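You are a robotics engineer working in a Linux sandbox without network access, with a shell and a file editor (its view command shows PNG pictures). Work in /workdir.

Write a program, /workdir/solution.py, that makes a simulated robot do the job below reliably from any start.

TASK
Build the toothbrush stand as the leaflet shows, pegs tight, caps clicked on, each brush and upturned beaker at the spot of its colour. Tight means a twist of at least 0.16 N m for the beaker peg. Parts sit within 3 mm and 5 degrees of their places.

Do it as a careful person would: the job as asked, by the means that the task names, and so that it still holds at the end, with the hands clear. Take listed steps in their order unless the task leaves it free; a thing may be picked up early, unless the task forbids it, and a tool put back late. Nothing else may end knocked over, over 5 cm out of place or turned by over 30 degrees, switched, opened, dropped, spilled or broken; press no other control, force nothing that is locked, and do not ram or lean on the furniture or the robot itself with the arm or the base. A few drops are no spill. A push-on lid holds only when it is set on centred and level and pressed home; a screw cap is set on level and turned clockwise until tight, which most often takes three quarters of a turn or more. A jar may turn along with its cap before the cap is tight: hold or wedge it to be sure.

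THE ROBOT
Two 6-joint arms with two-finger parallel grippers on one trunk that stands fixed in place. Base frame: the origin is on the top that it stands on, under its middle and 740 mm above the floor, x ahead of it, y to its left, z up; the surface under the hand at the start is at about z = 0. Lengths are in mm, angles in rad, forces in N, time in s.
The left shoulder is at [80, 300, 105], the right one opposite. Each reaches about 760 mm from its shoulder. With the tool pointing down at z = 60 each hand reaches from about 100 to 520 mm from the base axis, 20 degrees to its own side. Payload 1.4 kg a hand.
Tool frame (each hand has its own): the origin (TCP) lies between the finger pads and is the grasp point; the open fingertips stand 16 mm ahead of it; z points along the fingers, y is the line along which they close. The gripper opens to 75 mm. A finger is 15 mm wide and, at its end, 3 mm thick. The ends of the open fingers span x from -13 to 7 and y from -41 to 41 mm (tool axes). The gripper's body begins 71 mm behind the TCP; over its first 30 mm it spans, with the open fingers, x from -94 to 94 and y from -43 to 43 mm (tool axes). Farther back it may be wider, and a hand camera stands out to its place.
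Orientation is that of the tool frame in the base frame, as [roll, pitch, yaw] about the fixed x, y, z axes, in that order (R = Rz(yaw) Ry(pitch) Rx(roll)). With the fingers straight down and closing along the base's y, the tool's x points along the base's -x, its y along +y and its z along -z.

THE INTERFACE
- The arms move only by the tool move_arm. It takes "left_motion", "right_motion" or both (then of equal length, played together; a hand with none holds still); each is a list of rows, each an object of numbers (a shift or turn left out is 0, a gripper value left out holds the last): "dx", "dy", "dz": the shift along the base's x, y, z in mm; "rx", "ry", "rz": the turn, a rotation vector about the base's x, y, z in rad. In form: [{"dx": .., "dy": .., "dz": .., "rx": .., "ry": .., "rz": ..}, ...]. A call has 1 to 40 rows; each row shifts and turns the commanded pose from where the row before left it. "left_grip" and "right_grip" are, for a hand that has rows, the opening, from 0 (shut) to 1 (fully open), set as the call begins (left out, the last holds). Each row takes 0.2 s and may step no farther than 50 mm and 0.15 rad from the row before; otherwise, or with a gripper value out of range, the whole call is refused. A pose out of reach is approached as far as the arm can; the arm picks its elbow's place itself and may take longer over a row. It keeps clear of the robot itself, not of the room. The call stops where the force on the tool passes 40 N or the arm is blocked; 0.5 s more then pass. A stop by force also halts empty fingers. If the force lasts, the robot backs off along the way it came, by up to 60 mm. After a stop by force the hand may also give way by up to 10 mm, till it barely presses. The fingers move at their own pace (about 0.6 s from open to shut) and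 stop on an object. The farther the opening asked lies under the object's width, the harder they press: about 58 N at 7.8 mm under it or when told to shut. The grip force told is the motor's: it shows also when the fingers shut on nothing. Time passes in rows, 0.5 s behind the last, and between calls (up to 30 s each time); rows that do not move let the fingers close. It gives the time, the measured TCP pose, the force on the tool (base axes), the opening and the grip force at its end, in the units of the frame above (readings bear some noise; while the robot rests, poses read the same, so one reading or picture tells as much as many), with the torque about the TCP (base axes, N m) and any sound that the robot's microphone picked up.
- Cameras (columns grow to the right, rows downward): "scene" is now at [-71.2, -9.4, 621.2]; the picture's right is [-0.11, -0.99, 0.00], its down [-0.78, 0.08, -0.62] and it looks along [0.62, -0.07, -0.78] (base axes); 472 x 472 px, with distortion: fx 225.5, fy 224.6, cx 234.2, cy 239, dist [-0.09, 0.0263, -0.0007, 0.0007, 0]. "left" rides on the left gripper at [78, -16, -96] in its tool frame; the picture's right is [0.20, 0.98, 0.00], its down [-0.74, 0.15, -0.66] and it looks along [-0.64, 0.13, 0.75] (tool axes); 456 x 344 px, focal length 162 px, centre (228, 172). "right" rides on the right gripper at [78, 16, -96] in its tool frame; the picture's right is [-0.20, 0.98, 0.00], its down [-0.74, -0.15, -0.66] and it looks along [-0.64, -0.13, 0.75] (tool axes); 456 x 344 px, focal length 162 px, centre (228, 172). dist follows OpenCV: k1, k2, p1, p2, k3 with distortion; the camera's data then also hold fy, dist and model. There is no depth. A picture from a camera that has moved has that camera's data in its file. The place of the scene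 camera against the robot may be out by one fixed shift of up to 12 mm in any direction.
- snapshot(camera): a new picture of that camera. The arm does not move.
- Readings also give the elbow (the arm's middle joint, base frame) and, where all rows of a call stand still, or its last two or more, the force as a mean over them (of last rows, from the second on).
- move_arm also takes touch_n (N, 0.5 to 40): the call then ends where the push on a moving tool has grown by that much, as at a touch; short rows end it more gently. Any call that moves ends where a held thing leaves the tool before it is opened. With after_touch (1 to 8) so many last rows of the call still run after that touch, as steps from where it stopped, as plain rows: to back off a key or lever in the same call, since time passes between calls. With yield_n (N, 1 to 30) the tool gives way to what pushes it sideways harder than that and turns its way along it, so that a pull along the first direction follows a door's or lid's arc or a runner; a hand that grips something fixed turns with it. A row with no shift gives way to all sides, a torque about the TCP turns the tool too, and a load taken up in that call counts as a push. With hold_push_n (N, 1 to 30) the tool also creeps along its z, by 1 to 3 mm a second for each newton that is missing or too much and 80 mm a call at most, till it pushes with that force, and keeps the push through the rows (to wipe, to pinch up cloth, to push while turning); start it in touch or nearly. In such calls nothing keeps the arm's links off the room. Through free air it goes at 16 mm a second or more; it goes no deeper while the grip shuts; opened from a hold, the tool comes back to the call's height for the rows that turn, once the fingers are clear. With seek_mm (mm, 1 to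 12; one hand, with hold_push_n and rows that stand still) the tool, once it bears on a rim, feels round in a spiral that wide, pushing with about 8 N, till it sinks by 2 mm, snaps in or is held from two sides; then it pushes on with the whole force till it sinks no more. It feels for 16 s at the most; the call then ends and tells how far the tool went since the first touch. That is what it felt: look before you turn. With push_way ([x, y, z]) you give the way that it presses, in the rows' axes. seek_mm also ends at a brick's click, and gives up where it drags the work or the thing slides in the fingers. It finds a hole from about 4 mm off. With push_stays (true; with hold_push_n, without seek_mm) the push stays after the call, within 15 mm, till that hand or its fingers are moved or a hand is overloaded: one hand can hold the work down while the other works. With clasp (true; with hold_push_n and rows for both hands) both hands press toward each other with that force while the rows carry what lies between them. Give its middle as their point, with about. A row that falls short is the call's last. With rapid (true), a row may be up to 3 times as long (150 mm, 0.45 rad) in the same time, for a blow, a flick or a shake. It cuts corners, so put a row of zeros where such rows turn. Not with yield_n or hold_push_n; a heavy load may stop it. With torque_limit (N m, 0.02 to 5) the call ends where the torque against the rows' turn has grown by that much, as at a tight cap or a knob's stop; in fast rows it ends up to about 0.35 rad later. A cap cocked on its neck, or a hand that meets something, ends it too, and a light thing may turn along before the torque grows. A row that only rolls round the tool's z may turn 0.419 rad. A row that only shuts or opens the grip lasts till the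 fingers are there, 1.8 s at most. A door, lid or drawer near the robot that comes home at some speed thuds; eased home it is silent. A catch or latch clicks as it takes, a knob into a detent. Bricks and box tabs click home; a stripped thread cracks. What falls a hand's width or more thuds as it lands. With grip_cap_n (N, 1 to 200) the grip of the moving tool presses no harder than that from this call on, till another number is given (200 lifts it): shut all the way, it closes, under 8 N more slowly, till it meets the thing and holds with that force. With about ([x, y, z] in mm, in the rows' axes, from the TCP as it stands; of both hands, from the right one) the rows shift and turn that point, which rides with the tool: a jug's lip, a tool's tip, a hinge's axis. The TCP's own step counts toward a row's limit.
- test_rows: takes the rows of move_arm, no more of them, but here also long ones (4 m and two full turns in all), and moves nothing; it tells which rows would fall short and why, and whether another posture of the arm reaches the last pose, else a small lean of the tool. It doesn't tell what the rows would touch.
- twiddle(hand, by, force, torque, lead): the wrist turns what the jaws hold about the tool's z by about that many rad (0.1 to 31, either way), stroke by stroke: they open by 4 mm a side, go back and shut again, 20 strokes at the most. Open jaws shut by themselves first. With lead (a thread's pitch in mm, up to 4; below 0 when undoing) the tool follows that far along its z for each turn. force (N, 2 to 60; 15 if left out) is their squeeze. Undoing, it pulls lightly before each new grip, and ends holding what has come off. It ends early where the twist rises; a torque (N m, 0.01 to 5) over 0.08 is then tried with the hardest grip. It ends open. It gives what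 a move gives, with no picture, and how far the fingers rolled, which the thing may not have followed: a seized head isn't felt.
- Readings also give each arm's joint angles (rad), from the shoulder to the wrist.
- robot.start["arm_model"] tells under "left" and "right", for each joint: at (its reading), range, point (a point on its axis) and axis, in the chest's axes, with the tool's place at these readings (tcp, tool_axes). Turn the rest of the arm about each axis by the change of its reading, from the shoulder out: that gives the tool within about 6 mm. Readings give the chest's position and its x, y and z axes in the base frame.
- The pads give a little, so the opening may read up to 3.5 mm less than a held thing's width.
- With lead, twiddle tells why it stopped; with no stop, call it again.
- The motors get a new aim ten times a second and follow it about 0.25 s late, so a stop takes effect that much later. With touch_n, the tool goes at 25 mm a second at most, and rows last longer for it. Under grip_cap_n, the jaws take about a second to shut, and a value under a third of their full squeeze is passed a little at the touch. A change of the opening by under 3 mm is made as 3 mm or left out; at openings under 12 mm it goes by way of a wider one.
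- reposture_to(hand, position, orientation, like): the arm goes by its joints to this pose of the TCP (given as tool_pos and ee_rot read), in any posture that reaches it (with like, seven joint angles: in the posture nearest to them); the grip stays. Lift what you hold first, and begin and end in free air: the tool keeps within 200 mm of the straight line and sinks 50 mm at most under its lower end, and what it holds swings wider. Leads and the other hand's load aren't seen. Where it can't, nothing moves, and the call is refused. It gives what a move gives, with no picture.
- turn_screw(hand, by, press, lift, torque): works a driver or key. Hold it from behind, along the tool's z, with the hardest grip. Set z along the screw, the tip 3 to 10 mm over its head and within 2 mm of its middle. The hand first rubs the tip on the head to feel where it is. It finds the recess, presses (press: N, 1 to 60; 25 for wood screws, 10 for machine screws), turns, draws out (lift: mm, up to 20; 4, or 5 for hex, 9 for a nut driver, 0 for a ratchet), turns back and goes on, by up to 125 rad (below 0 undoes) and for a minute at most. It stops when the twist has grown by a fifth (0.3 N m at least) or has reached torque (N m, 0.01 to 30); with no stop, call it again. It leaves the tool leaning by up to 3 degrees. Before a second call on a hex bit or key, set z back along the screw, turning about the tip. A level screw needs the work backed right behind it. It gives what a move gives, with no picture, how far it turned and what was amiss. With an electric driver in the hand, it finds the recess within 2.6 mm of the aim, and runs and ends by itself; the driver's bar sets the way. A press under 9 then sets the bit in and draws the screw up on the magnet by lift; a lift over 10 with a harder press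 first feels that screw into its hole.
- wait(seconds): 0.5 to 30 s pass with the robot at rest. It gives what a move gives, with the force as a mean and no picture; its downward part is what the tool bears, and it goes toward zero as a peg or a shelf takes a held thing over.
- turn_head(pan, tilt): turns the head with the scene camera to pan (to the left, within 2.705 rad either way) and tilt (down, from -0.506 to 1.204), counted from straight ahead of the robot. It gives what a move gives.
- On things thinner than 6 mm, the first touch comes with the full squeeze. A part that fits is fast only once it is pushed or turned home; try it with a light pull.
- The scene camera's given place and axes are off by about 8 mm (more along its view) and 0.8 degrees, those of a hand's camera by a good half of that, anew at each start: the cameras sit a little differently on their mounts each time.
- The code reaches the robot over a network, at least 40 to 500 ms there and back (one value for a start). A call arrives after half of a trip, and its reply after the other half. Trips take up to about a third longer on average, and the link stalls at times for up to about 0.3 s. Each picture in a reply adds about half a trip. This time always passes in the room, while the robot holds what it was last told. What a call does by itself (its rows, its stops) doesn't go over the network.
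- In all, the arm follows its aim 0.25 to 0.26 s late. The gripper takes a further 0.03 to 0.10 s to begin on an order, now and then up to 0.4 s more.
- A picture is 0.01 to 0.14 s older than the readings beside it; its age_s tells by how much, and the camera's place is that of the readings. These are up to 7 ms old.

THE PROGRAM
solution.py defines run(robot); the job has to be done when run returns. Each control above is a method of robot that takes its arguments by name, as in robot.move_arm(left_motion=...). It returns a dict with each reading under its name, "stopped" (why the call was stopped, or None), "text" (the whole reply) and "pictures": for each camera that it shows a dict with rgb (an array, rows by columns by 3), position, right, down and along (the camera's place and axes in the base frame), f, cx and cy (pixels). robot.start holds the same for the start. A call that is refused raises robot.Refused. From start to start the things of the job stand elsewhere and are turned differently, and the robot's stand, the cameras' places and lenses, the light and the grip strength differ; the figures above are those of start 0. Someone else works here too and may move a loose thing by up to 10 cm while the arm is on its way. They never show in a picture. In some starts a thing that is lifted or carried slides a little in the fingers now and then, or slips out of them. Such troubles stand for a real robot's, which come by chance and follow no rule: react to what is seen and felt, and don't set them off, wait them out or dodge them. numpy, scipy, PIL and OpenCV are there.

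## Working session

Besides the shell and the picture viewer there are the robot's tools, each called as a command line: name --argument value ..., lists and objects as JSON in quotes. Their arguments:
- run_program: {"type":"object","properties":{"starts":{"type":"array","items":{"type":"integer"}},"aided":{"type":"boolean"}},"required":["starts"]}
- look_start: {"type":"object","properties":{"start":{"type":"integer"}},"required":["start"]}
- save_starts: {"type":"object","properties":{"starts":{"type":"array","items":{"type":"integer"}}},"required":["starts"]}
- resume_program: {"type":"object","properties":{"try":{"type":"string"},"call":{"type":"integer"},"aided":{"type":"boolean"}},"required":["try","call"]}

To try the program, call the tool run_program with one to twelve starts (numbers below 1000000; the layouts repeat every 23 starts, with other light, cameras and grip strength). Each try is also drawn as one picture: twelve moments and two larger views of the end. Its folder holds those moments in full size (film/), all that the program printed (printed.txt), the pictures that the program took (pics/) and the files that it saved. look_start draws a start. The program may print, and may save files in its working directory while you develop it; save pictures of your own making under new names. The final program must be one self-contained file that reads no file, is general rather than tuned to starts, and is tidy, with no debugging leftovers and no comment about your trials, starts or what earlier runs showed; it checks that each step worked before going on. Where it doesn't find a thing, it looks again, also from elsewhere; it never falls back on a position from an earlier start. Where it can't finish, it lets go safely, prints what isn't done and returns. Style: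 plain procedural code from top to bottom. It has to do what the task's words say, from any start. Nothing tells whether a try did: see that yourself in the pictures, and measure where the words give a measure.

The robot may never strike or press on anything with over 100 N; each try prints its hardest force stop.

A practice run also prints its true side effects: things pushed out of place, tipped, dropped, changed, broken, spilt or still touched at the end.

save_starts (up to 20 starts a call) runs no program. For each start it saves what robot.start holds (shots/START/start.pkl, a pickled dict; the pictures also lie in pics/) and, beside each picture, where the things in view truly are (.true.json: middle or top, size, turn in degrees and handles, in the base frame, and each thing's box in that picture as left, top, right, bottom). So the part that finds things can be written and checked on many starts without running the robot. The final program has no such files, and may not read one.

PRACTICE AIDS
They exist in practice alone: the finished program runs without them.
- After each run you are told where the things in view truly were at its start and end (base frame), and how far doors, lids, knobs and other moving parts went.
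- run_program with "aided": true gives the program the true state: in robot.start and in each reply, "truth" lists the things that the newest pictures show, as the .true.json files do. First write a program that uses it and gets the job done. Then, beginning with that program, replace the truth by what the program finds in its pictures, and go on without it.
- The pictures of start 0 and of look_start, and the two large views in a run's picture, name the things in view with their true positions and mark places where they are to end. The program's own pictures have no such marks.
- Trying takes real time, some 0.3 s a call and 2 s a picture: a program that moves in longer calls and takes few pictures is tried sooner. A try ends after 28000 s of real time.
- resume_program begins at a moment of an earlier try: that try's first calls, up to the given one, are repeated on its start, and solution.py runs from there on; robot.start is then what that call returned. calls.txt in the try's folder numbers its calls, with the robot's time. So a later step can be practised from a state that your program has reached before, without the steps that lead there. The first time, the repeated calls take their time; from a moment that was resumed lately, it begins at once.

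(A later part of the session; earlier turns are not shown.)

```bash
cd /workdir/dev; export OMP_NUM_THREADS=1; sed -i 's/self.Refused, self.time, self.truth = robot, calls, robot.start, robot.Refused, 0, {}/self.Refused, self.time, self.truth, self.picture = robot, calls, robot.start, robot.Refused, 0, {}, None/; s/if hasattr(robot, "picture") and KEEP/if robot.picture and KEEP/' tail.py
cat > fakebot.py <<'EOF'
"""offline stand-in: python fakebot.py start [seed] [trouble]; runs /workdir/solution.py"""
from fake import *
import os,runpy
from scipy.spatial.transform import Rotation as Rot
inv=np.linalg.inv
COL=dict(table=(0,0,0),cream=(.42,.03,.4),white=(.31,.01,.5),paper=(.34,.0,.35),dark=(.2,0,-1.2),wood=(.82,.08,-.05),green=(.18,.38,-.3),orange=(1.4,.08,-.1),yellow=(1.5,.5,0),pink=(.5,-.33,.1),red=(1.3,-.45,-.5),wall=(.17,-.01,.1))
def rgb(p):
    a,g,l=np.array(COL[p])+[-.42,0,4.65];m=l-g/3
    return np.exp([m+a/2,m+g,m-a/2])-4
class Refused(Exception): pass
class Fake:
    Refused=Refused
    def __init__(s,start,seed,trouble):
        s.m,s.v0=truth_world(start);m=s.m;s.W=W=m.world;s.R=R=np.random.default_rng(seed);s.t=0;s.trouble=trouble
        s.st=pickle.load(open(f'/workdir/shots/{start}/start.pkl','rb'));W.scene.pose=m.twist(R.normal(size=6)*[6,6,6,.01,.01,.01]);W.spots=np.eye(6)
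        W.things=[t for t in W.things if t.pose is not None]
        s.places=[(n,m.named('foot')[0].pose@p) for st in m.places() for n,_,p in st]+[('brush',m.named('rack')[0].pose@m.shift(x,0,4)) for x in(-60,-20,20,60)]
        for a in W.arms:
            a.joints=m.solve(a.shoulder,a.command);a.errors[:6]=R.normal(size=6)*[.008,.012,.02,.04,.015,.04];a.errors[12:]=0
            a.base.pose=m.shift(*(a.command-m.tool_now(a))[:3,3]*[1,.3,0.2])@a.base.pose;a.mount.pose=a.mount.pose@m.twist(R.normal(size=6)*[3,3,3,.006,.006,.006])
        s.start=dict(s.reply(),pictures={c:s.render(c) for c in('scene','left','right')})
    def reply(s,stopped=None,text=''):
        r=dict(time_s=s.t,stopped=stopped,text=text)
        for a in s.W.arms:
            T=s.m.chain(a.shoulder,a.joints)[6];h=a.side
            r.update({h+'_tool_pos':T[:3,3].tolist(),h+'_ee_rot':Rot.from_matrix(T[:3,:3]).as_euler('xyz').tolist(),h+'_finger_gap':a.gap,h+'_force':[0,0,0],h+'_grasp_force':0,h+'_wrist_torque':[0,0,0]})
        return r
    def render(s,c):
        m=s.m;a=next((a for a in s.W.arms if a.side==c),None);p=dict(s.st['pictures'][c])
        if a:
            G=m.chain(a.shoulder,a.joints)[6]@a.given_mount;p.update(position=G[:3,3],right=G[:3,0],down=G[:3,1],along=G[:3,2])
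        v=m.Bag(arm=a,given=m.given_pose(p),focal=np.array([p['f'],p.get('fy',p['f'])]),middle=np.array([p['cx'],p['cy']])-.5,lens=np.array(p.get('dist',[0.]*5)),joints={b.side:b.joints for b in s.W.arms},
            hands={b.side:m.Bag(name='hand',paint='dark',solids=m.hand_solids(b.gap),gap=b.gap,holder=b,pose=np.eye(4),slot=None) for b in s.W.arms})
        H,Wd=np.shape(p['rgb'])[:2];Hc=210 if a else H;S=m.stage(v);eye=m.eye_of(v)[0];S.things=[e for e in S.things if e[0].name!='wall']
        def shade(px):
            rays=m.rays_of(v,px);d,o=m.first_hits(S.things,rays)
            w=rays@eye[:3,:3].T;dt=eye[2,3]/np.maximum(-w[:,2],1e-4);L=m.carry(inv(m.named('foot')[0].pose),eye[:3,3]+w*dt[:,None])
            out=np.where(((abs(L[:,0])<760)&(L[:,1]<510)&(L[:,1]>-400))[:,None],rgb('table'),rgb('wall'))
            for n,(t,P) in enumerate(S.things):
                k=np.flatnonzero(o==n)
                if not len(k): continue
                X=m.carry(inv(P),rays[k]*d[k,None]);B=[b for b in t.solids if b.role!='mark']
                D=np.concatenate([np.where(((X@b.normals.T-b.offsets).max(1)<.01)[:,None],X@b.normals.T-b.offsets,-99) for b in B],1)
                N=np.concatenate([b.normals for b in B])[D.argmax(1)]@(eye@P)[:3,:3].T;col=np.tile(rgb(t.paint),(len(k),1))
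                for b in t.solids:
                    if b.role=='mark':
                        ins=(X@b.normals.T-b.offsets).max(1)<(.8 if t.name=='brush' else .01);sp=np.linalg.norm(m.SPOTS-b.centre,axis=1)
                        col[ins]=rgb(m.SPOT_PAINTS[sp.argmin()]) if t.name=='foot' and sp.min()<2 else rgb('white') if t.name=='brush' else rgb('dark')
                out[k]=col*(.85+.15*N[:,2:]+.05*N[:,:1])
            u=m.unit(rays);al=u@S.centres.T;hit=(((S.centres**2).sum(1)-al**2<(S.radii*.85)**2)&(al>0)&(al<(np.minimum(d,dt)*np.linalg.norm(rays,axis=1))[:,None])).any(1)
            out[hit]=rgb('dark');return out
        g=np.stack(np.meshgrid(np.arange(0,Wd,2),np.arange(0,Hc,2)),-1).astype(float)
        im=shade(g.reshape(-1,2)+.5).reshape(len(g),-1,3).repeat(2,0).repeat(2,1)
        e=(cv2.dilate(im,np.ones((5,5)))-cv2.erode(im,np.ones((5,5)))).max(2)>4;px=np.argwhere(e)[:,::-1].astype(float)
        im[e]=(sum((shade(px+o)/255)**2.2 for o in((-.37,-.12),(.12,-.37),(.37,.12),(-.12,.37)))/4)**(1/2.2)*255
        full=np.tile(rgb('dark'),(H,Wd,1));full[:Hc]=im
        p['rgb']=np.clip(cv2.GaussianBlur((full/255)**2.2,(0,0),.5)**(1/2.2)*255+s.R.normal(size=full.shape),0,255).astype(np.uint8);return p
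    def snapshot(s,camera):
        s.t+=.5;p=s.render(camera);cv2.imwrite('last_%s.png'%camera,p['rgb'][...,::-1]);return dict(pictures={camera:p},text='')
    def arm(s,h): return next(a for a in s.W.arms if a.side==h)
    def grip(s,a,gap):
        m=s.m;T=m.tool_now(a)
        if a.held and gap>a.gap+1:
            t=a.held;t.pose=T@t.pose;a.held=t.holder=None
            for n,P in s.places:
                E=inv(P)@t.pose
                if n==t.name and np.linalg.norm(E[:2,3])<3 and -30<E[2,3]<12:
                    print('   [fake] placed',n,E[:3,3].round(1));t.pose=P@m.turn(2,np.arctan2(E[1,0],E[0,0]))@m.shift(z=-8*(n=='brush' and P[2,3]>10));break
            else: t.pose=m.shift(z=-m.carry(t.pose,t.points)[:,2].min())@t.pose
        elif a.held: return
        if gap<a.gap-3:
            for t in s.W.things:
                if not t.loose or t.holder: continue
                X=m.carry(inv(T)@t.pose,m.surface_points(t.solids,3)) if np.linalg.norm(m.middle_of(t)-T[:3,3])<110 else np.zeros((0,3))
                X=X[(X[:,2]<15)&(X[:,2]>-20)&(X[:,0]<8)&(X[:,0]>-14)&(abs(X[:,1])<a.gap/2+1)]
                if len(X) and np.ptp(X[:,1])>max(gap,5):
                    gap=np.ptp(X[:,1])-1;t.pose=m.shift(y=-(X[:,1].max()+X[:,1].min())/2)@inv(T)@t.pose;t.holder=a;a.held=t;break
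        a.gap=gap
    def step(s,a):
        m=s.m;aim=m.solve(a.shoulder,a.command)
        if np.isnan(aim).any() or abs(aim[3])>1.537 or abs(aim[5])>2.06: print('   [fake] OUT OF REACH',aim);return
        before=a.joints;a.joints=np.clip(a.joints,aim-m.FRICTION,aim+m.FRICTION);s.t+=.2
        if a.held:
            t=a.held;P=m.tool_now(a)@t.pose;low=m.carry(P,t.points)[:,2].min()
            for n,G in s.places:
                if n==t.name and np.linalg.norm((inv(G)@P)[:2,3])<3 and P[2,3]-G[2,3]>-30: low=min(low,P[2,3]-G[2,3]+8*(n=='brush' and G[2,3]>10))
            if low<0: a.joints=m.joints_for(a,m.shift(z=-low)@m.tool_now(a),.2,0)
        return before
    def move_arm(s,**kw):
        m=s.m;s.t+=.7
        for a in s.W.arms:
            rows=kw.get(a.side+'_motion')
            if rows is None: continue
            assert 1<=len(rows)<=40
            if a.side+'_grip' in kw: s.grip(a,75*kw[a.side+'_grip'])
            Q=[];m.other_arm(a).rest=m.other_arm(a).joints
            if 'hold_push_n' in kw:
                P=m.tool_now(a)@(a.held.pose if a.held else np.eye(4))
                d=min([P[2,3]-G[2,3] for n,G in s.places if a.held and n==a.held.name and np.linalg.norm((inv(G)@P)[:2,3])<3]+[5])
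                a.joints=m.joints_for(a,m.shift(z=-d)@m.tool_now(a),.2,0);a.command=m.chain(a.shoulder,a.joints)[6]
                return s.reply(text='heard: a click')
            for r in rows:
                d=np.array([r.get(k,0) for k in('dx','dy','dz','rx','ry','rz')]);assert np.linalg.norm(d[:3])<=50 and np.linalg.norm(d[3:])<=.15,d
                a.command=m.pose_of(m.twist(d)[:3,:3]@a.command[:3,:3],a.command[:3,3]+d[:3]);s.step(a);Q.append(a.joints)
                if a.held and m.tool_now(a)[2,3]>70 and np.linalg.norm(d[:2])>20 and s.R.random()<.02*s.trouble:
                    t=a.held;p=m.tool_now(a)[:2,3]+s.R.normal(size=2)*30;a.held=t.holder=None;a.gap=0;rest=t.kind.rests[s.R.integers(len(t.kind.rests))]
                    s.put(t,p,rest);print('   [fake] DROP',t.name,m.middle_of(t).round());a.command=m.chain(a.shoulder,a.joints)[6]
                    return s.reply('the held thing left the tool')
            c=m.clearance(a,Q,a.gap,ignoring=None)
            if c.min()<-4 and len(rows)>1: print('   [fake] CLEARANCE',c.min().round(1))
            if len(rows)>8 and s.R.random()<.03*s.trouble:
                L=[t for t in s.W.things if t.loose and not t.holder and t.pose[2,3]<16 and m.distances(m.middle_of(t)[None],m.named('foot')[0])[0]>10 and t.name not in m.FIXTURES]
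                if L: t=L[s.R.integers(len(L))];s.put(t,m.middle_of(t)[:2]+s.R.normal(size=2)*50,m.shift(*-t.pose[:2,3])@t.pose);print('   [fake] MOVED',t.name,m.middle_of(t).round())
        return s.reply()
    def put(s,t,p,rest):
        m=s.m
        for k in range(500):
            t.pose=m.shift(*(p+s.R.normal(size=2)*k))@m.turn(2,s.R.uniform(-3,3))@m.shift(*-m.carry(rest,t.points).mean(0)[:2])@rest
            if min(m.distances(m.carry(t.pose,t.points),o).min() for o in m.obstacles() if o is not t)>12: break
    def reposture_to(s,hand,position,orientation):
        a=s.arm(hand);a.command=s.m.pose_of(Rot.from_euler('xyz',orientation).as_matrix(),np.array(position));s.step(a);return s.reply()
    def twiddle(s,hand,**kw):
        a=s.arm(hand);s.grip(a,a.gap+8);s.t+=15;return s.reply(text='the twist reached the torque')
    def wait(s,seconds): s.t+=seconds;return s.reply()
    def turn_head(s,pan,tilt): return s.reply()
if __name__=='__main__':
    A=list(map(int,sys.argv[1:]))+[0,0];os.chdir('/workdir');F=Fake(*A[:3]);code=open('solution.py').read();d='/tmp/fake%d'%A[0];os.makedirs(d,exist_ok=True);os.chdir(d)
    for f in glob.glob('*.pkl'): os.remove(f)
    import types;M=types.ModuleType('sol');open('sol.py','w').write(code);exec(compile(code,d+'/sol.py','exec'),M.__dict__);M.run(F)
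EOF
cd ..; python dev/build.py report nokeep; timeout 500 python dev/fakebot.py 0 > /tmp/f0.txt 2>&1; head -c 5000 /tmp/f0.txt; tail -3 /tmp/t8a.txt; tail -6 /tmp/t8b.txt
```

```text
#0  look scene foot10/0 leaf10/1 rack8/0 hold9/0 brid9/1 dish9/1 beak10/1 beak10/0 peg10/0 cap10/0 cap10/0
#3  look scene foot10/0 leaf10/0 rack8/0 hold8/0 brid9/0 dish9/0 beak10/0 beak10/0 peg10/0 cap10/0 cap10/0
back 511.1209560525301
#6  look scene foot10/0 leaf10/0 rack8/0 hold9/0 brid9/0 dish9/0 beak10/0 beak10/0 peg10/0 peg10/1 cap10/0 cap10/0
#8  look left foot9/1 hold8/1 post10/0 post10/0 dish8/0 peg10/0
#10  look left foot9/1 hold10/0 post10/0 post10/0 cap10/0
#12  look left foot10/2 leaf10/0 rack8/0 hold7/0 post!0/0 post!0/0 brid10/0 beak10/1
#14  look left foot10/2 beak10/0 cap10/0
#16  look left foot10/2 hold10/0 post!3/0 post10/0 dish7/0 peg8/1
#17  look scene foot10/0 leaf10/0 rack8/0 brid9/0 dish10/0 beak10/0 beak10/0 peg10/0 cap10/0
#20  look right foot10/1 rack10/1 brid9/0 cap10/0
#22  look right foot10/1 brid10/0 cap10/0 cap10/0
#24  look right foot10/2 rack8/0 brid10/0 beak10/0
#26  look right foot9/1 leaf7/0 rack10/0 hold10/0 brid10/0 peg9/0 peg10/0 cap10/1
#28  look right foot9/1 brid10/0 cap10/0
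#29  look scene foot10/0 leaf10/0 rack8/0 hold10/0 post8/0 post9/0 brid9/0 dish10/0 beak10/0 peg10/0 peg10/0 cap10/0 cap10/0
#32  look left foot7/1 cap10/0
#33  look scene foot10/0 leaf10/0 rack8/0 hold10/0 post8/0 post9/0 brid9/0 dish10/0 beak10/0 beak10/0
#35  look left hold10/0 post10/0 post10/0 dish10/0 peg10/1
#36  look scene foot10/0 leaf10/0 rack8/0 hold10/0 post9/0 post9/0 brid9/0 dish10/0 beak10/0 beak10/0 peg10/0 peg10/0 cap10/0 cap10/0
#39  look right 
#40  look scene foot10/0 leaf10/0 rack8/0 hold10/0 post8/0 post9/0 brid9/0 dish10/0 beak10/0 beak10/0 peg10/0 peg10/0 cap10/0 cap10/0
#42  look right rack9/0 brus8/1 brus9/2 brus8/1 brus8/1 brid6/0 beak10/1
#43  look scene foot10/0 leaf10/0 rack10/0 hold10/0 post8/0 post9/0 brus7/0 brus7/0 brus8/0 brus8/0 brid9/0 dish10/0 beak10/0 beak10/0 peg10/0 peg10/0 cap10/0 cap10/0
== checkpoint 43 t=103 cpu=14
 move dish white left tilt 0 cost 7.3 [256. -59.  15.]
#46  look left foot!0/0 leaf7/0 hold10/0 post9/1 post!5/0 dish10/4 peg10/2
#48  look left foot!0/1 hold10/2 post8/1 post!2/1 dish10/4 peg10/2
    settle 0.29 [ 0.4 -0.  -0.1 -0.1 -0.5  0.7]
    gap 31.18399372816574 0
#52  look left foot!0/0 hold10/1 post7/1 post!4/0 dish9/2 peg10/1
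    held [ 1.928 -0.017 -0.1    0.009  0.001 -0.007] 31.18399372816574
#54  look left foot9/1 leaf!3/0 brid!5/0 dish9/2
    held [ 1.951 -0.012 -0.268  0.019  0.001 -0.007] 31.18399372816574
#56  look left foot9/2 leaf!3/0 brid!5/1 dish9/1
    held [ 2.141 -0.016 -0.572  0.024  0.009 -0.01 ] 31.18399372816574
    settle 2.54 [ -1.1  -8.4  21.  -20.    1.7   2.4]
    settle 0.10 [-0.  -0.1 -0.1 -0.  -0.  -0.1]
#58  look left foot10/1 leaf!2/0 brid!5/1 dish9/0
    held [ 2.023 -0.014 -0.334  0.023  0.002 -0.008] 31.18399372816574
    settle 0.90 [  0.2   7.4 -12.3  11.6  -3.1  -3.5]
    settle 0.10 [ 0.1 -0.  -0.  -0.   0.   0.1]
#60  look left foot10/1 leaf!2/0 brid!5/0 dish9/0
    held [ 2.087 -0.013 -0.447  0.023  0.007 -0.01 ] 31.18399372816574
    settle 1.00 [ 0.3 -5.3  7.7 -8.6  3.3  2.7]
    settle 0.15 [ 0.3 -0.  -0.   0.  -0.   0. ]
    in 2 [ 0.02   0.046  1.954  0.    -0.    -0.   ] [0, 0, 0] []
    in -2 [ 0.124  0.037  0.639  0.    -0.    -0.   ] [0, 0, 0] []
   [fake] placed dish [ 0.6 -0.3 -0. ]
#67  look left foot8/0 leaf!4/0 brid7/0 dish9/1
  placed dish [ 0.55   0.246  0.955 -0.001 -0.008 -0.003]
== checkpoint 67 t=139 cpu=17
 move post wood left tilt 0 cost 5.7 [257.  27.   8.]
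#69  look left foot9/2 leaf!5/0 hold10/1 post10/1 post9/1 dish9/2 peg10/0 cap10/0
#71  look left foot8/2 leaf!5/0 hold10/1 post10/1 post9/1 dish8/0 peg10/0
    settle 0.08 [-0.   0.1  0.  -0.2 -0.1 -0.1]
    gap 17.895751571791557 0
#75  look left foot9/2 leaf6/0 hold10/1 post10/1 post9/0 dish9/0 peg10/0 cap10/0
    held [-0.682 -0.004 -0.303 -0.002  0.001 -0.002] 17.895751571791557
#77  look left foot9/1 leaf7/0 hold10/0 post8/0 dish9/0 cap10/0
    held [-0.807 -0.032 -0.299 -0.001  0.002 -0.003] 17.895751571791557
#79  look left foot9/5 leaf7/0 hold10/0 post8/0 dish9/1 cap10/1
    held [-0.785  0.009 -0.211 -0.001  0.003 -0.004] 17.895751571791557
    settle 3.27 [-2.9 -0.5  5.4 -5.9  7.7 -1.6]
    settle 0.14 [ 0.1 -0.  -0.  -0.  -0.3  0. ]
#81  look left foot9/5 leaf6/0 hold10/0 post9/0 dish10/0 cap10/1
    held [-0.822 -0.009 -0.141 -0.001  0.005 -0.004] 17.895751571791557
    settle 2.38 [ 2.8 -2.   2.5 -2.6 -5.4  2.1]
    settle 0.22 [-0.   0.7 -0.  -0.   0.1 -0.1]
#83  look left foot9/5 leaf7/0 hold10/0 post9/0 dish9/1 cap10/1
    held [-0.793  0.013 -0.122 -0.     0.007 -0.005] 17.895751571791557
    settle 2.32 [-2.6 -0.3  1.4 -1.4  5.4 -1.2]
    settle 0.19 [ 0.1 -0.3 -0.  -0.  -0.2  0. ]
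    in 9 [ 0.048 -0.203  9.034 -0.001 -0.    -0.   ] [0, 0, 0] []
    in -2 [-0.023 -0.309  0.63  -0.001 -0.    -0.   ] [0, 0, 0] []
   [fake] placed post [ 1.6 -1.9 -0. ]
#90  look left foot10/1 leaf10/0 hold10/0 post10/0 dish9/0 cap10/0
  placed post [ 0.159 -0.103  0.127  0.002 -0.001 -0.004]
== checkpoint 90 t=170 cp4 36s  | dish l0:7.3 | post l0:5.7 l22:5.9 | bridge r0:9.0 | cap l0:7.2 r22:7.8 | peg l52:12.2 r0:5.8 NOROUTE2 l-45:12.4 l0:5.9 | beaker r22:6.5 NOROUTE2 r-30:6.8 | brush r60:7.4 r60:7.7 r75:9.1 NOROUTE2 r75:8.6
5 37s  | dish l0:7.3 | post l0:5.7 l22:5.9 | bridge l7:6.7 | cap l0:7.2 r0:7.4 | peg l60:12.3 r0:5.8 l68:12.4 l0:5.9 | beaker r22:6.4 r15:6.6 | brush r60:7.3 r60:7.8 r75:9.1 r75:8.6
6 44s  | dish r-7:7.3 | post l0:5.7 l22:5.9 | bridge r0:6.9 | cap l0:7.2 r0:7.2 | peg l-75:14.1 NOROUTE2 NOROUTE3 l0:5.9 l60:12.1 NOROUTE2 r0:5.8 | beaker r22:6.4 r15:7.3 | brush r60:7.4 r60:7.7 r75:9.1 NOROUTE2 r75:8.6
17 46s  | dish r-15:7.2 | post l0:5.6 l22:5.9 | bridge r0:6.6 | cap r0:7.2 r7:7.3 | peg l-112:18.9 l68:12.1 r0:5.6 l-45:13.0 r0:6.3 | beaker r15:6.7 r-7:13.0 l45:7.4 | brush r60:7.6 r75:10.1 r60:15.2 r60:8.0 FAIL
18 35s  | dish l0:7.2 | post l0:5.7 l22:5.9 | bridge r0:6.6 | cap l0:7.2 r-15:7.6 | peg l60:13.2 r0:5.8 l60:12.3 l0:5.9 | beaker r22:6.4 r22:6.5 | brush r60:7.4 r60:7.7 r75:9.1 r75:8.6
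missing peg
19 35s  | dish l0:7.3 | post l0:5.6 l22:5.9 | bridge r0:6.5 | cap r0:7.2 r15:7.5 | peg l60:12.0 r0:5.6 | beaker r15:6.2 r0:13.0 l45:7.3 | brush r60:7.6 r75:10.1 r60:15.2 r60:8.0 FAIL
20 33s  | dish r-15:7.2 | post l0:5.6 l30:6.0 | bridge r0:6.6 | cap l-7:7.3 r7:7.4 | peg l68:12.2 r0:5.7 l82:18.7 l68:12.3 r0:5.9 | beaker r15:6.3 r22:6.6 | brush r60:7.5 r68:8.3 r75:9.1 NOROUTE2 r75:8.6 NOROUTE2
21 35s  | dish r-15:7.1 | post l0:5.6 l30:6.0 | bridge r0:6.6 | cap r0:7.2 r7:7.3 | peg l68:12.3 r0:5.7 l75:13.0 r0:5.9 | beaker r15:6.2 r22:6.7 | brush r60:7.5 r68:8.3 r75:9.1 r75:8.6
```

```bash
cd /workdir && ls && wc -l src/*.py dev/*.py && cat dev/build.py && cat dev/tail.py && cat dev/x1.py
```

```text
dev
pics
runs
shots
solution.py
src
start0
v
   111 src/a_geometry.py
   115 src/b_parts.py
   115 src/c_arm.py
   113 src/d_filter.py
   223 src/e_vision.py
   128 src/f_find.py
    98 src/g_plan.py
   122 src/h_move.py
   189 src/i_survey.py
   102 src/j_grasp.py
   144 src/k_steps.py
    30 src/y_setup.py
     7 src/z_run.py
    27 dev/an1.py
    19 dev/an2.py
    65 dev/an3.py
    65 dev/an3g.py
    38 dev/an4.py
    47 dev/an5.py
    23 dev/an6.py
    39 dev/an7.py
     9 dev/an8.py
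    14 dev/an9.py
    10 dev/build.py
    93 dev/dims.py
    39 dev/e1.py
    44 dev/e2.py
     3 dev/ed.py
    39 dev/fake.py
   129 dev/fakebot.py
    32 dev/fitkin.py
    20 dev/h.py
    67 dev/lib0.py
    12 dev/mont.py
    18 dev/t1.py
    36 dev/t2.py
    19 dev/t3.py
    15 dev/t4.py
    10 dev/t5.py
    20 dev/t6.py
    12 dev/t7.py
    23 dev/t8.py
    15 dev/t9.py
     8 dev/t_colors.py
    84 dev/tail.py
    71 dev/vis0.py
     4 dev/x1.py
  2666 total
"""build.py final | build.py [resume=path] [exp=file] [report]"""
import sys,glob,re
src=''.join(open(f).read() for f in sorted(glob.glob('/workdir/src/*.py')))
A=dict((a.split('=')+[1])[:2] for a in sys.argv[1:])
if 'final' in A:
    src=''.join(l for l in src.splitlines(True) if not l.rstrip().endswith('# dev'));src=re.sub(r'\n{4,}','\n\n\n',src)
else:
    src+=open('/workdir/dev/tail.py').read()+'\nRESUME=%r\nREPORT=%r\nKEEP=%r\n'%(A.get('resume') and '/workdir/'+A['resume'],'report' in A,'nokeep' not in A)
    if 'exp' in A: src+=open('/workdir/dev/'+A['exp']).read()
compile(src,'solution.py','exec');open('/workdir/solution.py','w').write(src)


# ---- development harness
import pickle, time, traceback, os
np.set_printoptions(precision=3, suppress=True, linewidth=200)


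class Counted:
    def __init__(self, robot, calls):
        self.robot, self.calls, self.start, self.Refused, self.time, self.truth, self.picture = robot, calls, robot.start, robot.Refused, 0, {}, None

    def __getattr__(self, name):
        def call(**kw):
            reply = getattr(self.robot, name)(**kw)
            self.calls += 1
            self.time = reply.get("time_s", self.time)
            if name != "snapshot" and (reply.get("stopped") or extra(reply)):
                print("      #%d %s" % (self.calls, name), reply.get("stopped"), extra(reply))
            if name == "snapshot":
                self.picture = (kw["camera"], reply["pictures"][kw["camera"]])
            if reply.get("truth"):
                self.truth = reply["truth"]
            return reply
        return call


def extra(reply):
    return [l for l in reply["text"].split("\n") if l and not l.startswith(("left_", "right_", "left joints", "right joints", "time_s", "chest", "head pan", "truth", "stops so"))]


def checkpoint():
    robot, world.robot = world.robot, None
    pickle.dump((world.__dict__, RANDOM.bit_generator.state), open("cp_%04d.pkl" % robot.calls, "wb"))
    world.robot = robot
    print("== checkpoint", robot.calls, "t=%.0f" % robot.time, "cpu=%.0f" % time.process_time())


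_study = study


def study(view, first=()):
    robot, world.robot = world.robot, None
    if robot.picture and KEEP:
        pickle.dump((world.__dict__, robot.picture, list(first)), open("st_%04d.pkl" % robot.calls, "wb"))
    world.robot = robot
    print("#%d" % robot.calls, end="")
    return _study(view, first)


def restore(state):
    world.__dict__.update(state)
    for thing in world.things:
        thing.kind = KINDS[thing.name]
        thing.solids, thing.points = thing.kind.solids, thing.kind.points


def report():
    for thing in world.things:
        if thing.pose is not None and not thing.holder:
            print("  at", thing.name, thing.paint, carry(thing.pose, (thing.points.max(0) + thing.points.min(0)) / 2).round(1), np.degrees(np.arctan2(thing.pose[1, 0], thing.pose[0, 0])).round(1))


_run = run


def run(robot):
    try:
        if RESUME:
            state, seed = pickle.load(open(RESUME, "rb"))
            restore(state)
            RANDOM.bit_generator.state = seed
            world.robot = Counted(robot, int(RESUME[-8:-4]))
            resume()
        else:
            _run(Counted(robot, 0))
    except BaseException:
        print(traceback.format_exc()[-900:])
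    print("END t=%.0f cpu=%.0f" % (world.robot.time, time.process_time()))
    if REPORT:
        report()


def resume():
    build()
def build():
    checkpoint()
    print(world.spots.round(1))
    for arm in world.arms: print(arm.errors[:12]*1e3, arm.lag*1e3, arm.rest)
```

```bash
cd /workdir && cat src/a_geometry.py src/b_parts.py src/c_arm.py
```

```text
"""Builds the toothbrush stand with two arms.

Every thing is a few convex solids whose outlines are fitted to the pictures. One Kalman
filter holds the places of the things together with the errors of arms and cameras.
Lengths are in mm, angles in rad, and a pose is a 4 x 4 matrix.
"""
from types import SimpleNamespace as Bag

import cv2
import numpy as np
from numpy.linalg import inv, norm
from scipy.ndimage import binary_fill_holes
from scipy.optimize import linear_sum_assignment
from scipy.sparse.csgraph import dijkstra
from scipy.spatial.distance import cdist
from scipy.spatial.transform import Rotation

PI = np.pi
X, Y, Z = 0, 1, 2
RANDOM = np.random.default_rng(0)
cv2.setNumThreads(1)


# ---------------------------------------------------------------- geometry

def pose_of(rotation, position):
    pose = np.zeros(np.broadcast_shapes(np.shape(rotation)[:-2], np.shape(position)[:-1]) + (4, 4))
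    pose[..., :3, :3], pose[..., :3, 3], pose[..., 3, 3] = rotation, position, 1
    return pose


def shift(x=0.0, y=0.0, z=0.0):
    return pose_of(np.eye(3), np.stack(np.broadcast_arrays(x, y, z), -1))


def turn(axis, angle):
    i, j = (axis + 1) % 3, (axis + 2) % 3
    pose = np.zeros(np.shape(angle) + (4, 4))
    pose[..., i, i] = pose[..., j, j] = np.cos(angle)
    pose[..., j, i] = np.sin(angle)
    pose[..., i, j] = -pose[..., j, i]
    pose[..., axis, axis] = pose[..., 3, 3] = 1
    return pose


def twist(step):
    """The pose for a shift followed by a rotation vector."""
    step = np.asarray(step, float)
    return pose_of(Rotation.from_rotvec(step[..., 3:]).as_matrix(), step[..., :3])


def untwist(pose):
    return np.concatenate([pose[..., :3, 3], Rotation.from_matrix(pose[..., :3, :3]).as_rotvec()], -1)


def adjoint(pose):
    """Takes a small twist from the pose's own axes to those of its parent."""
    (x, y, z), rotation = pose[:3, 3], pose[:3, :3]
    out = np.zeros((6, 6))
    out[:3, :3] = out[3:, 3:] = rotation
    out[:3, 3:] = np.array([[0, -z, y], [z, 0, -x], [-y, x, 0]]) @ rotation
    return out


def carry(pose, points):
    return np.asarray(points) @ np.swapaxes(pose[..., :3, :3], -1, -2) + (
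        pose[..., None, :3, 3] if pose.ndim > 2 else pose[:3, 3])


def unit(vectors):
    return vectors / (norm(vectors, axis=-1, keepdims=True) + 1e-12)


def loft(low, high, role="body"):
    """The convex solid between two polygons.

    A "body" has its thing's paint, and so has a "smooth" one, which shows no creases. A "mark" is a hole or a
    spot on a face. A "blind" solid is only in the way.
    """
    low, high = np.array(low, float), np.array(high, float)
    n = len(low)
    i, j = np.arange(n), (np.arange(n) + 1) % n
    corners = np.r_[low, high]
    centre = corners.mean(0)
    middles = np.r_[(low + low[j] + high + high[j]) / 4, [low.mean(0), high.mean(0)]]
    ends = [np.cross(end[1] - end[0], end[2] - end[1]) for end in (low, high)]
    normals = unit(np.r_[np.cross(low[j] - low + high[j] - high, high - low + high[j] - low[j]), ends])
    normals *= np.sign(((middles - centre) * normals).sum(1))[:, None]
    edges = np.r_[np.c_[i, j, i, 0 * i + n], np.c_[i + n, j + n, i, 0 * i + n + 1], np.c_[j, j + n, i, j]]
    return Bag(corners=corners, centre=centre, radius=norm(corners - centre, axis=1).max(), middles=middles,
               normals=normals, offsets=(normals * middles).sum(1), edges=edges, role=role,
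               sharp=(normals[edges[:, 2]] * normals[edges[:, 3]]).sum(1) < 0.7)


def box(x, y, low, high, length, width, role="body"):
    ring = np.array([(-1, -1), (1, -1), (1, 1), (-1, 1)]) * [length / 2, width / 2] + [x, y]
    return loft(np.c_[ring, [low] * 4], np.c_[ring, [high] * 4], role)


def cone(x, y, low, high, lower_width, upper_width, role="body"):
    angles = np.arange(24) * PI / 12
    ring = np.c_[np.cos(angles), np.sin(angles)] * 0.503
    return loft(np.c_[ring * lower_width + [x, y], [low] * 24], np.c_[ring * upper_width + [x, y], [high] * 24], role)


def disc(x, y, z, width):
    return cone(x, y, z - 0.02, z + 0.02, width, width, "mark")


def patch(x, y, z, length, width):
    return box(x, y, z - 0.02, z + 0.02, length, width, "mark")


# ---------------------------------------------------------------- the parts

# Ranges of red-over-blue, greenness and lightness, as logarithms taken against the table.
PAINTS = {
    "table": [(-0.06, 0.05), (-0.02, 0.02), (-0.8, 0.6)],
    "cream": [(0.37, 0.55), (0.0, 0.06), (-0.8, 0.9)],
    "white": [(0.24, 0.35), (-0.01, 0.03), (-0.3, 0.9)],
    "paper": [(0.33, 0.45), (-0.01, 0.03), (-0.3, 0.9)],
    "dark": [(-0.1, 0.45), (-0.1, 0.1), (-4.0, -0.62)],
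    "wood": [(0.68, 1.05), (0.02, 0.15), (-1.1, 0.5)],
    "green": [(0.05, 0.3), (0.27, 0.5), (-1.2, 0.5)],
    "orange": [(1.08, 2.0), (0.0, 0.18), (-1.2, 0.7)],
    "yellow": [(1.0, 2.5), (0.27, 0.85), (-1.2, 0.7)],
    "pink": [(0.35, 0.7), (-0.45, -0.22), (-0.6, 0.7)],
    "red": [(0.95, 2.0), (-0.7, -0.28), (-1.4, 0.3)],
}
MODEL_ERROR = np.array([0.15, 0.15, 0.15, 0.0015, 0.0015, 0.0015])
FOOT_TOP, SOCKET_X, STUD_X, BRUSH_X = 20.5, 86.0, 145.3, (-54, -18, 18, 54)

SPOTS = np.array([(x, -31.8, FOOT_TOP) for x in BRUSH_X] + [(x, -36.3, FOOT_TOP) for x in (-STUD_X, STUD_X)])
SPOT_PAINTS = ["red", "yellow", "pink", "dark", "green", "orange"]

FOOT = [box(0, 0, 0.5, FOOT_TOP, 359.7, 89.6), patch(0, 0, FOOT_TOP, 141.4, 33.25)] \
    + [disc(x, -31.8, FOOT_TOP, 13.6) for x in BRUSH_X] \
    + [solid for side in (-1, 1) for solid in (
        patch(side * SOCKET_X, 0, FOOT_TOP, 12.7, 12.7), disc(side * STUD_X, -36.3, FOOT_TOP, 12.8),
        cone(side * STUD_X, 0, FOOT_TOP, 31, 6, 6, "blind"))]
LEAFLET = [loft(*[[(x, -96, 0), (x, 57, 265), (x, -93, 0)] for x in (-210, 210)], "smooth"),
           loft(*[[(x, -90, 0), (x, 50, 250), (x, 96, 0)] for x in (-150, 150)], "blind")]
HOLDER = [box(0, 0, 0.5, 20, 109.7, 39.9)]
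RACK = [box(0, 0, 0.5, 50, 168.2, 39.7)]
DISH = [box(0, 0, 0.5, 18.2, 140, 32)] + [disc(x, 0, 18.2, 15.3) for x in BRUSH_X]
POST = [box(0, 0, 0, 13, 12, 12), cone(0, 0, 13, 93.3, 18.7, 18.7), cone(0, 0, 93.3, 114.3, 8.85, 8.85)]
BRIDGE = [box(0, 0, 0.5, 12, 203.7, 33.65)] + [disc(x, 0, 12, 16.55) for x in BRUSH_X] \
    + [disc(x, 0, 12, 9.3) for x in (-SOCKET_X, SOCKET_X)]
CAP = [cone(0, 0, 0.5, 16.5, 20.6, 20.9)]
PEG = [cone(0, 0, 0, 12.2, 27.85, 27.85), cone(0, 0, 12.2, 82.5, 11.6, 11.6), cone(0, 0, 82.5, 94.9, 34.8, 34.8)]
BEAKER = [cone(0, 0, 0.3, 86.2, 55.5, 45.8)]
BRUSH = [cone(0, 0, 0, 119, 11.2, 11.2, "smooth"), cone(0, 0, 119, 154.5, 11.2, 4, "smooth"),
         box(0, 0, 154.5, 185, 11.5, 3, "smooth"), box(0, -7, 157, 183, 11, 10, "blind"),
         box(0, -6.3, 96.5, 118.5, 6, 0.04, "mark")]


def lying(lower_radius, upper_radius, span, start=0.0):
    """A round thing on its side, resting on two rims that are span apart; the lower one is at height start on it."""
    return shift(z=lower_radius * np.cos(np.arctan2(upper_radius - lower_radius, span))) \
        @ turn(Y, PI / 2 - np.arctan2(upper_radius - lower_radius, span)) @ shift(z=-start)


def upside_down(height):
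    return shift(z=height) @ turn(X, PI)


def surface_points(solids, spacing):
    """Points along all edges of the solids, thinned out to about the given spacing."""
    points = []
    for solid in solids:
        for start, end in solid.corners[solid.edges[:, :2]] if solid.role != "mark" else []:
            points += list(np.linspace(start, end, 2 + int(norm(end - start) / spacing)))
    kept = [points[0]]
    for point in points:
        if norm(kept - point, axis=1).min() > 0.6 * spacing:
            kept.append(point)
    return np.array(kept)


def kind(solids, symmetry, rests=(), spacing=9.0, coarse=1, holds=(), turns=24, squeeze=200, spare=7.0):
    """A kind of thing. It looks the same in symmetry many turns about its z, and starts in the first of its rests.

    Each hold is (x, z, width, reach): a point of the thing that comes between the pads, reach mm ahead of the TCP.
    """
    return Bag(solids=solids, symmetry=symmetry, rests=list(rests) or [shift()], coarse=coarse, holds=holds, turns=turns,
               squeeze=squeeze, spare=spare, grasps=None,
               points=surface_points(solids[:1] if coarse > 1 else solids, spacing))


KINDS = {
    "foot": kind(FOOT, 1, spacing=25),
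    "leaflet": kind(LEAFLET, 1, spacing=40, coarse=15),
    "rack": kind(RACK, 2),
    "holder": kind(HOLDER, 2),
    "dish": kind(DISH, 2, holds=[(x, 13, 32, 10) for x in (0, -36, 36)], turns=2),
    "post": kind(POST, 4, [lying(9.5, 9.5, 80)], holds=[(0, 75, 19, 4)]),
    "bridge": kind(BRIDGE, 2, holds=[(x, 8, 34, 10) for x in (0, -36, 36)], turns=2),
    "cap": kind(CAP, 24, holds=[(0, 10, 21, 9)]),
    "peg": kind(PEG, 24, [lying(14, 18, 82.5), shift()], holds=[(0, 88.7, 35.5, reach) for reach in (4, -3)]),
    "beaker": kind(BEAKER, 24, holds=[(0, 66, 49, 4)], squeeze=14),
    "brush": kind(BRUSH, 1, [lying(6, 6, 100)], holds=[(0, 112, 11.5, 6)], spare=5),
}
INVENTORY = [("foot", "cream"), ("leaflet", "paper"), ("rack", "wood"), ("holder", "wood"), ("post", "wood"),
             ("post", "wood"), ("brush", "red"), ("brush", "yellow"), ("brush", "pink"), ("brush", "dark"),
             ("bridge", "wood"), ("dish", "white"), ("beaker", "green"), ("beaker", "orange"), ("peg", "white"),
             ("peg", "white"), ("cap", "dark"), ("cap", "dark")]
FIXTURES = {"post": ("holder", (-28, 28), 7.0), "brush": ("rack", (-60, -20, 20, 60), 4.0)}


def joint(depth, ends=((0, 0, 0),), tilts=(-0.3, 0.6), care=0.5):
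    """How a thing goes into its place: how deep, which of its points must meet, and how far the hand may tilt to it."""
    return Bag(depth=depth, lift=max(depth + 14, 24), ends=np.array(ends, float), tilts=tilts, care=care)


JOINTS = {
    "table": joint(0, tilts=(-PI, PI), care=0),
    "holder": joint(13, tilts=(-PI, PI), care=0),
    "rack": joint(46, tilts=(-0.3, 1.35), care=0),
    "dish": joint(6, [(-70, 0, 0), (70, 0, 0)]),
    "post": joint(13, tilts=(-0.55, 0.95)),
    "bridge": joint(21, [(-SOCKET_X, 0, 0), (SOCKET_X, 0, 0)]),
    "cap": joint(9),
    "peg": joint(10.5, tilts=(0, 0)),
    "beaker": joint(84, tilts=(-0.6, 1.1)),
    "brush": joint(86, tilts=(-0.3, 1.35)),
}


# ---------------------------------------------------------------- the arms

UPPER_ARM, FOREARM, CRANK, WRIST = 264.1, 252.3, 0.2407, 72.9
LINKS = [shift(), shift(x=20), shift(z=UPPER_ARM), shift(-FOREARM * np.sin(CRANK), 0, FOREARM * np.cos(CRANK)),
         shift(z=WRIST), shift()]
AXES = [Z, Y, Y, Y, X, Z]
FLANGE_TO_TCP = shift(44, 0, 167.7)
LOWEST = np.array([-2.5, -1.45, 0.35, -1.47, -1.35, -1.98])
HIGHEST = np.array([2.5, 1.95, 2.9, 1.475, 1.35, 1.98])
LEEWAY = 0.03
FRICTION = np.array([0.006, 0.015, 0.017, 0.020, 0.019, 0.027])
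BACKLASH = np.array([0.0026, 0.0008, 0.0004, 0.001, 0.002, 0.0028])
WANDER = np.array([0.001, 0.001, 0.0012, 0.002, 0.002, 0.002])
FULL_GAP = 75.0

# Balls (x, y, z, radius) that cover the robot: per link in its frame, the hand in the tool's, a finger from its pad.
LINK_BALLS = [(1, 0, 0, z, 41) for z in (40, 85, 130, 175)] + [(1, 0, 0, 215, 50)] \
    + [(2, x, y, z, 46) for x, z in ((0, 0), (-55, 25)) for y in (-22, 22)] \
    + [(2, -60, 0, z, 39) for z in (75, 115, 155, 195)] \
    + [(3, 0, 0, 0, 44), (3, -35, 0, 30, 38), (3, -52, 0, 73, 40)]
HAND_BALLS = [(-44, 0, z, 35) for z in (-168, -140, -115)] + [(x, y, -88, 25) for x in (-68, -20) for y in (-18, 18)] \
    + [(x, y, -76, 14) for x in (-82, -44, -4) for y in (-32, 32)]
CAMERA_BALLS = [(86, 17, -104, 21), (58, 12, -110, 13), (32, 8, -113, 13), (6, 4, -116, 13)]
FINGER_BALLS = [(2, 1.5, 13, 3), (3, 2, 7, 4), (-4, 2, 7, 4), (2, 2.5, -1, 5), (-10, 2.5, -1, 5)] \
    + [(x, 3, -12, 6.5) for x in (1, -10, -21)] + [(x, 5, -26, 9) for x in (-1, -18, -35)] \
    + [(x, 8, -42, 12) for x in (-3, -28, -53)] + [(x, 12, -59, 14) for x in (-3, -30, -58, -85)]
# Cuts through a finger: z, its camera side, its back edge, its thickness.
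FINGER_CUTS = [(12.1, 6.2, -4.8, 2.65), (0, 6.9, -16, 4.5), (-15, 7.4, -25.9, 6.7), (-35, 8.5, -39.4, 13.7), (-58, 9, -90, 30)]


def chain(base, joints):
    """The frames of the six links and of the tool."""
    frames, pose = [], base
    for k in range(6):
        pose = pose @ LINKS[k] @ turn(AXES[k], joints[..., k])
        frames.append(pose)
    return frames + [pose @ FLANGE_TO_TCP]


def solve(base, tool):
    """The joint angles for tool poses, NaN where they are out of reach."""
    flange = inv(base) @ tool @ inv(FLANGE_TO_TCP)
    x, y, z = np.moveaxis(flange[..., :3, 3], -1, 0)
    swing = np.arctan2(y, x)
    hand = turn(Z, -swing) @ flange
    pitch = (np.arctan2(hand[..., 0, 2], hand[..., 2, 2]) + 1) % (2 * PI) - 1
    out, up = np.hypot(x, y) - 20 - WRIST * np.sin(pitch), z - WRIST * np.cos(pitch)
    cosine = (out ** 2 + up ** 2 - UPPER_ARM ** 2 - FOREARM ** 2) / (2 * UPPER_ARM * FOREARM)
    bend = np.arccos(np.where(np.abs(cosine) <= 1, cosine, np.nan))
    shoulder = np.arctan2(out, up) - np.arctan2(FOREARM * np.sin(bend), UPPER_ARM + FOREARM * cosine)
    return np.stack([swing, shoulder, bend + CRANK, pitch - shoulder - bend - CRANK,
                     -np.arcsin(np.clip(hand[..., 1, 2], -1, 1)), np.arctan2(hand[..., 1, 0], hand[..., 1, 1])], -1)


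def weights(joints):
    """The torque of gravity on each joint, in N m."""
    pitch = joints[..., 1:4].sum(-1)
    wrist = (0.79 + 0.47 * np.cos(joints[..., 4])) * np.sin(pitch)
    elbow = wrist + 4.8 * np.sin(joints[..., 1] + joints[..., 2] - CRANK)
    side = 0.47 * np.sin(joints[..., 4]) * np.cos(pitch)
    return np.stack([0 * side, elbow + 7.8 * np.sin(joints[..., 1]), elbow, wrist, side, 0 * side], -1)


def joint_errors(arm, joints):
    offset, sag, wander = arm.errors.reshape(3, 6)
    return offset + sag * weights(joints) + wander


def true_frames(arm, joints):
    return chain(arm.base.pose, joints + joint_errors(arm, joints))


def tool_now(arm):
    return true_frames(arm, arm.joints)[6]


def joints_for(arm, tool, leeway=LEEWAY, lean=0.2):
    """What the joints read when the tool truly has these poses; NaN beyond their limits.

    Where the wrist cannot bend down far enough, the tool leans outward, by up to lean.
    """
    def readings(tool):
        joints = solve(arm.base.pose, tool)
        return joints - joint_errors(arm, joints - arm.errors[:6])

    joints = readings(tool)
    excess = np.clip(np.nan_to_num(joints[..., 3]) - HIGHEST[3] - leeway + 0.005, 0, lean)
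    if excess.any():
        outward = turn(Z, np.nan_to_num(joints[..., 0]))
        leaning = outward @ turn(Y, -excess) @ inv(outward) @ tool
        joints = readings(pose_of(leaning[..., :3, :3], tool[..., :3, 3]))
    return np.where(((joints > LOWEST - leeway) & (joints < HIGHEST + leeway)).all(-1, keepdims=True), joints, np.nan)


def hand_balls(arm, gap):
    finger = np.array(FINGER_BALLS) + [0, gap / 2, 0, 0]
    return np.r_[HAND_BALLS, np.array(CAMERA_BALLS) * [1, arm.sign, 1, 1], finger, finger * [1, -1, 1, 1]]


def robot_balls(arm, joints, on_tool):
    """Centres and radii of the balls on the links, followed by those on the tool."""
    frames, links = true_frames(arm, joints), np.array(LINK_BALLS, float)
    centres = [carry(frames[k], links[links[:, 0] == k, 1:4]) for k in (1, 2, 3)] + [carry(frames[6], on_tool[:, :3])]
    return np.concatenate(centres, -2), np.r_[links[:, 4], on_tool[:, 3]]


def hand_solids(gap):
    solids = [box(-42, 0, -101, -58, 104, 130, "blind"), cone(-44, 0, -170, -101, 62, 62, "blind")]
    for side in (-1, 1):
        cuts = [[(front, side * gap / 2, z), (front, side * (gap / 2 + thickness), z), (back, side * gap / 2, z)]
                for z, front, back, thickness in FINGER_CUTS]
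        solids += [loft(cuts[k], cuts[k + 1], "smooth" if k < 3 else "blind") for k in range(4)]
    return solids
```

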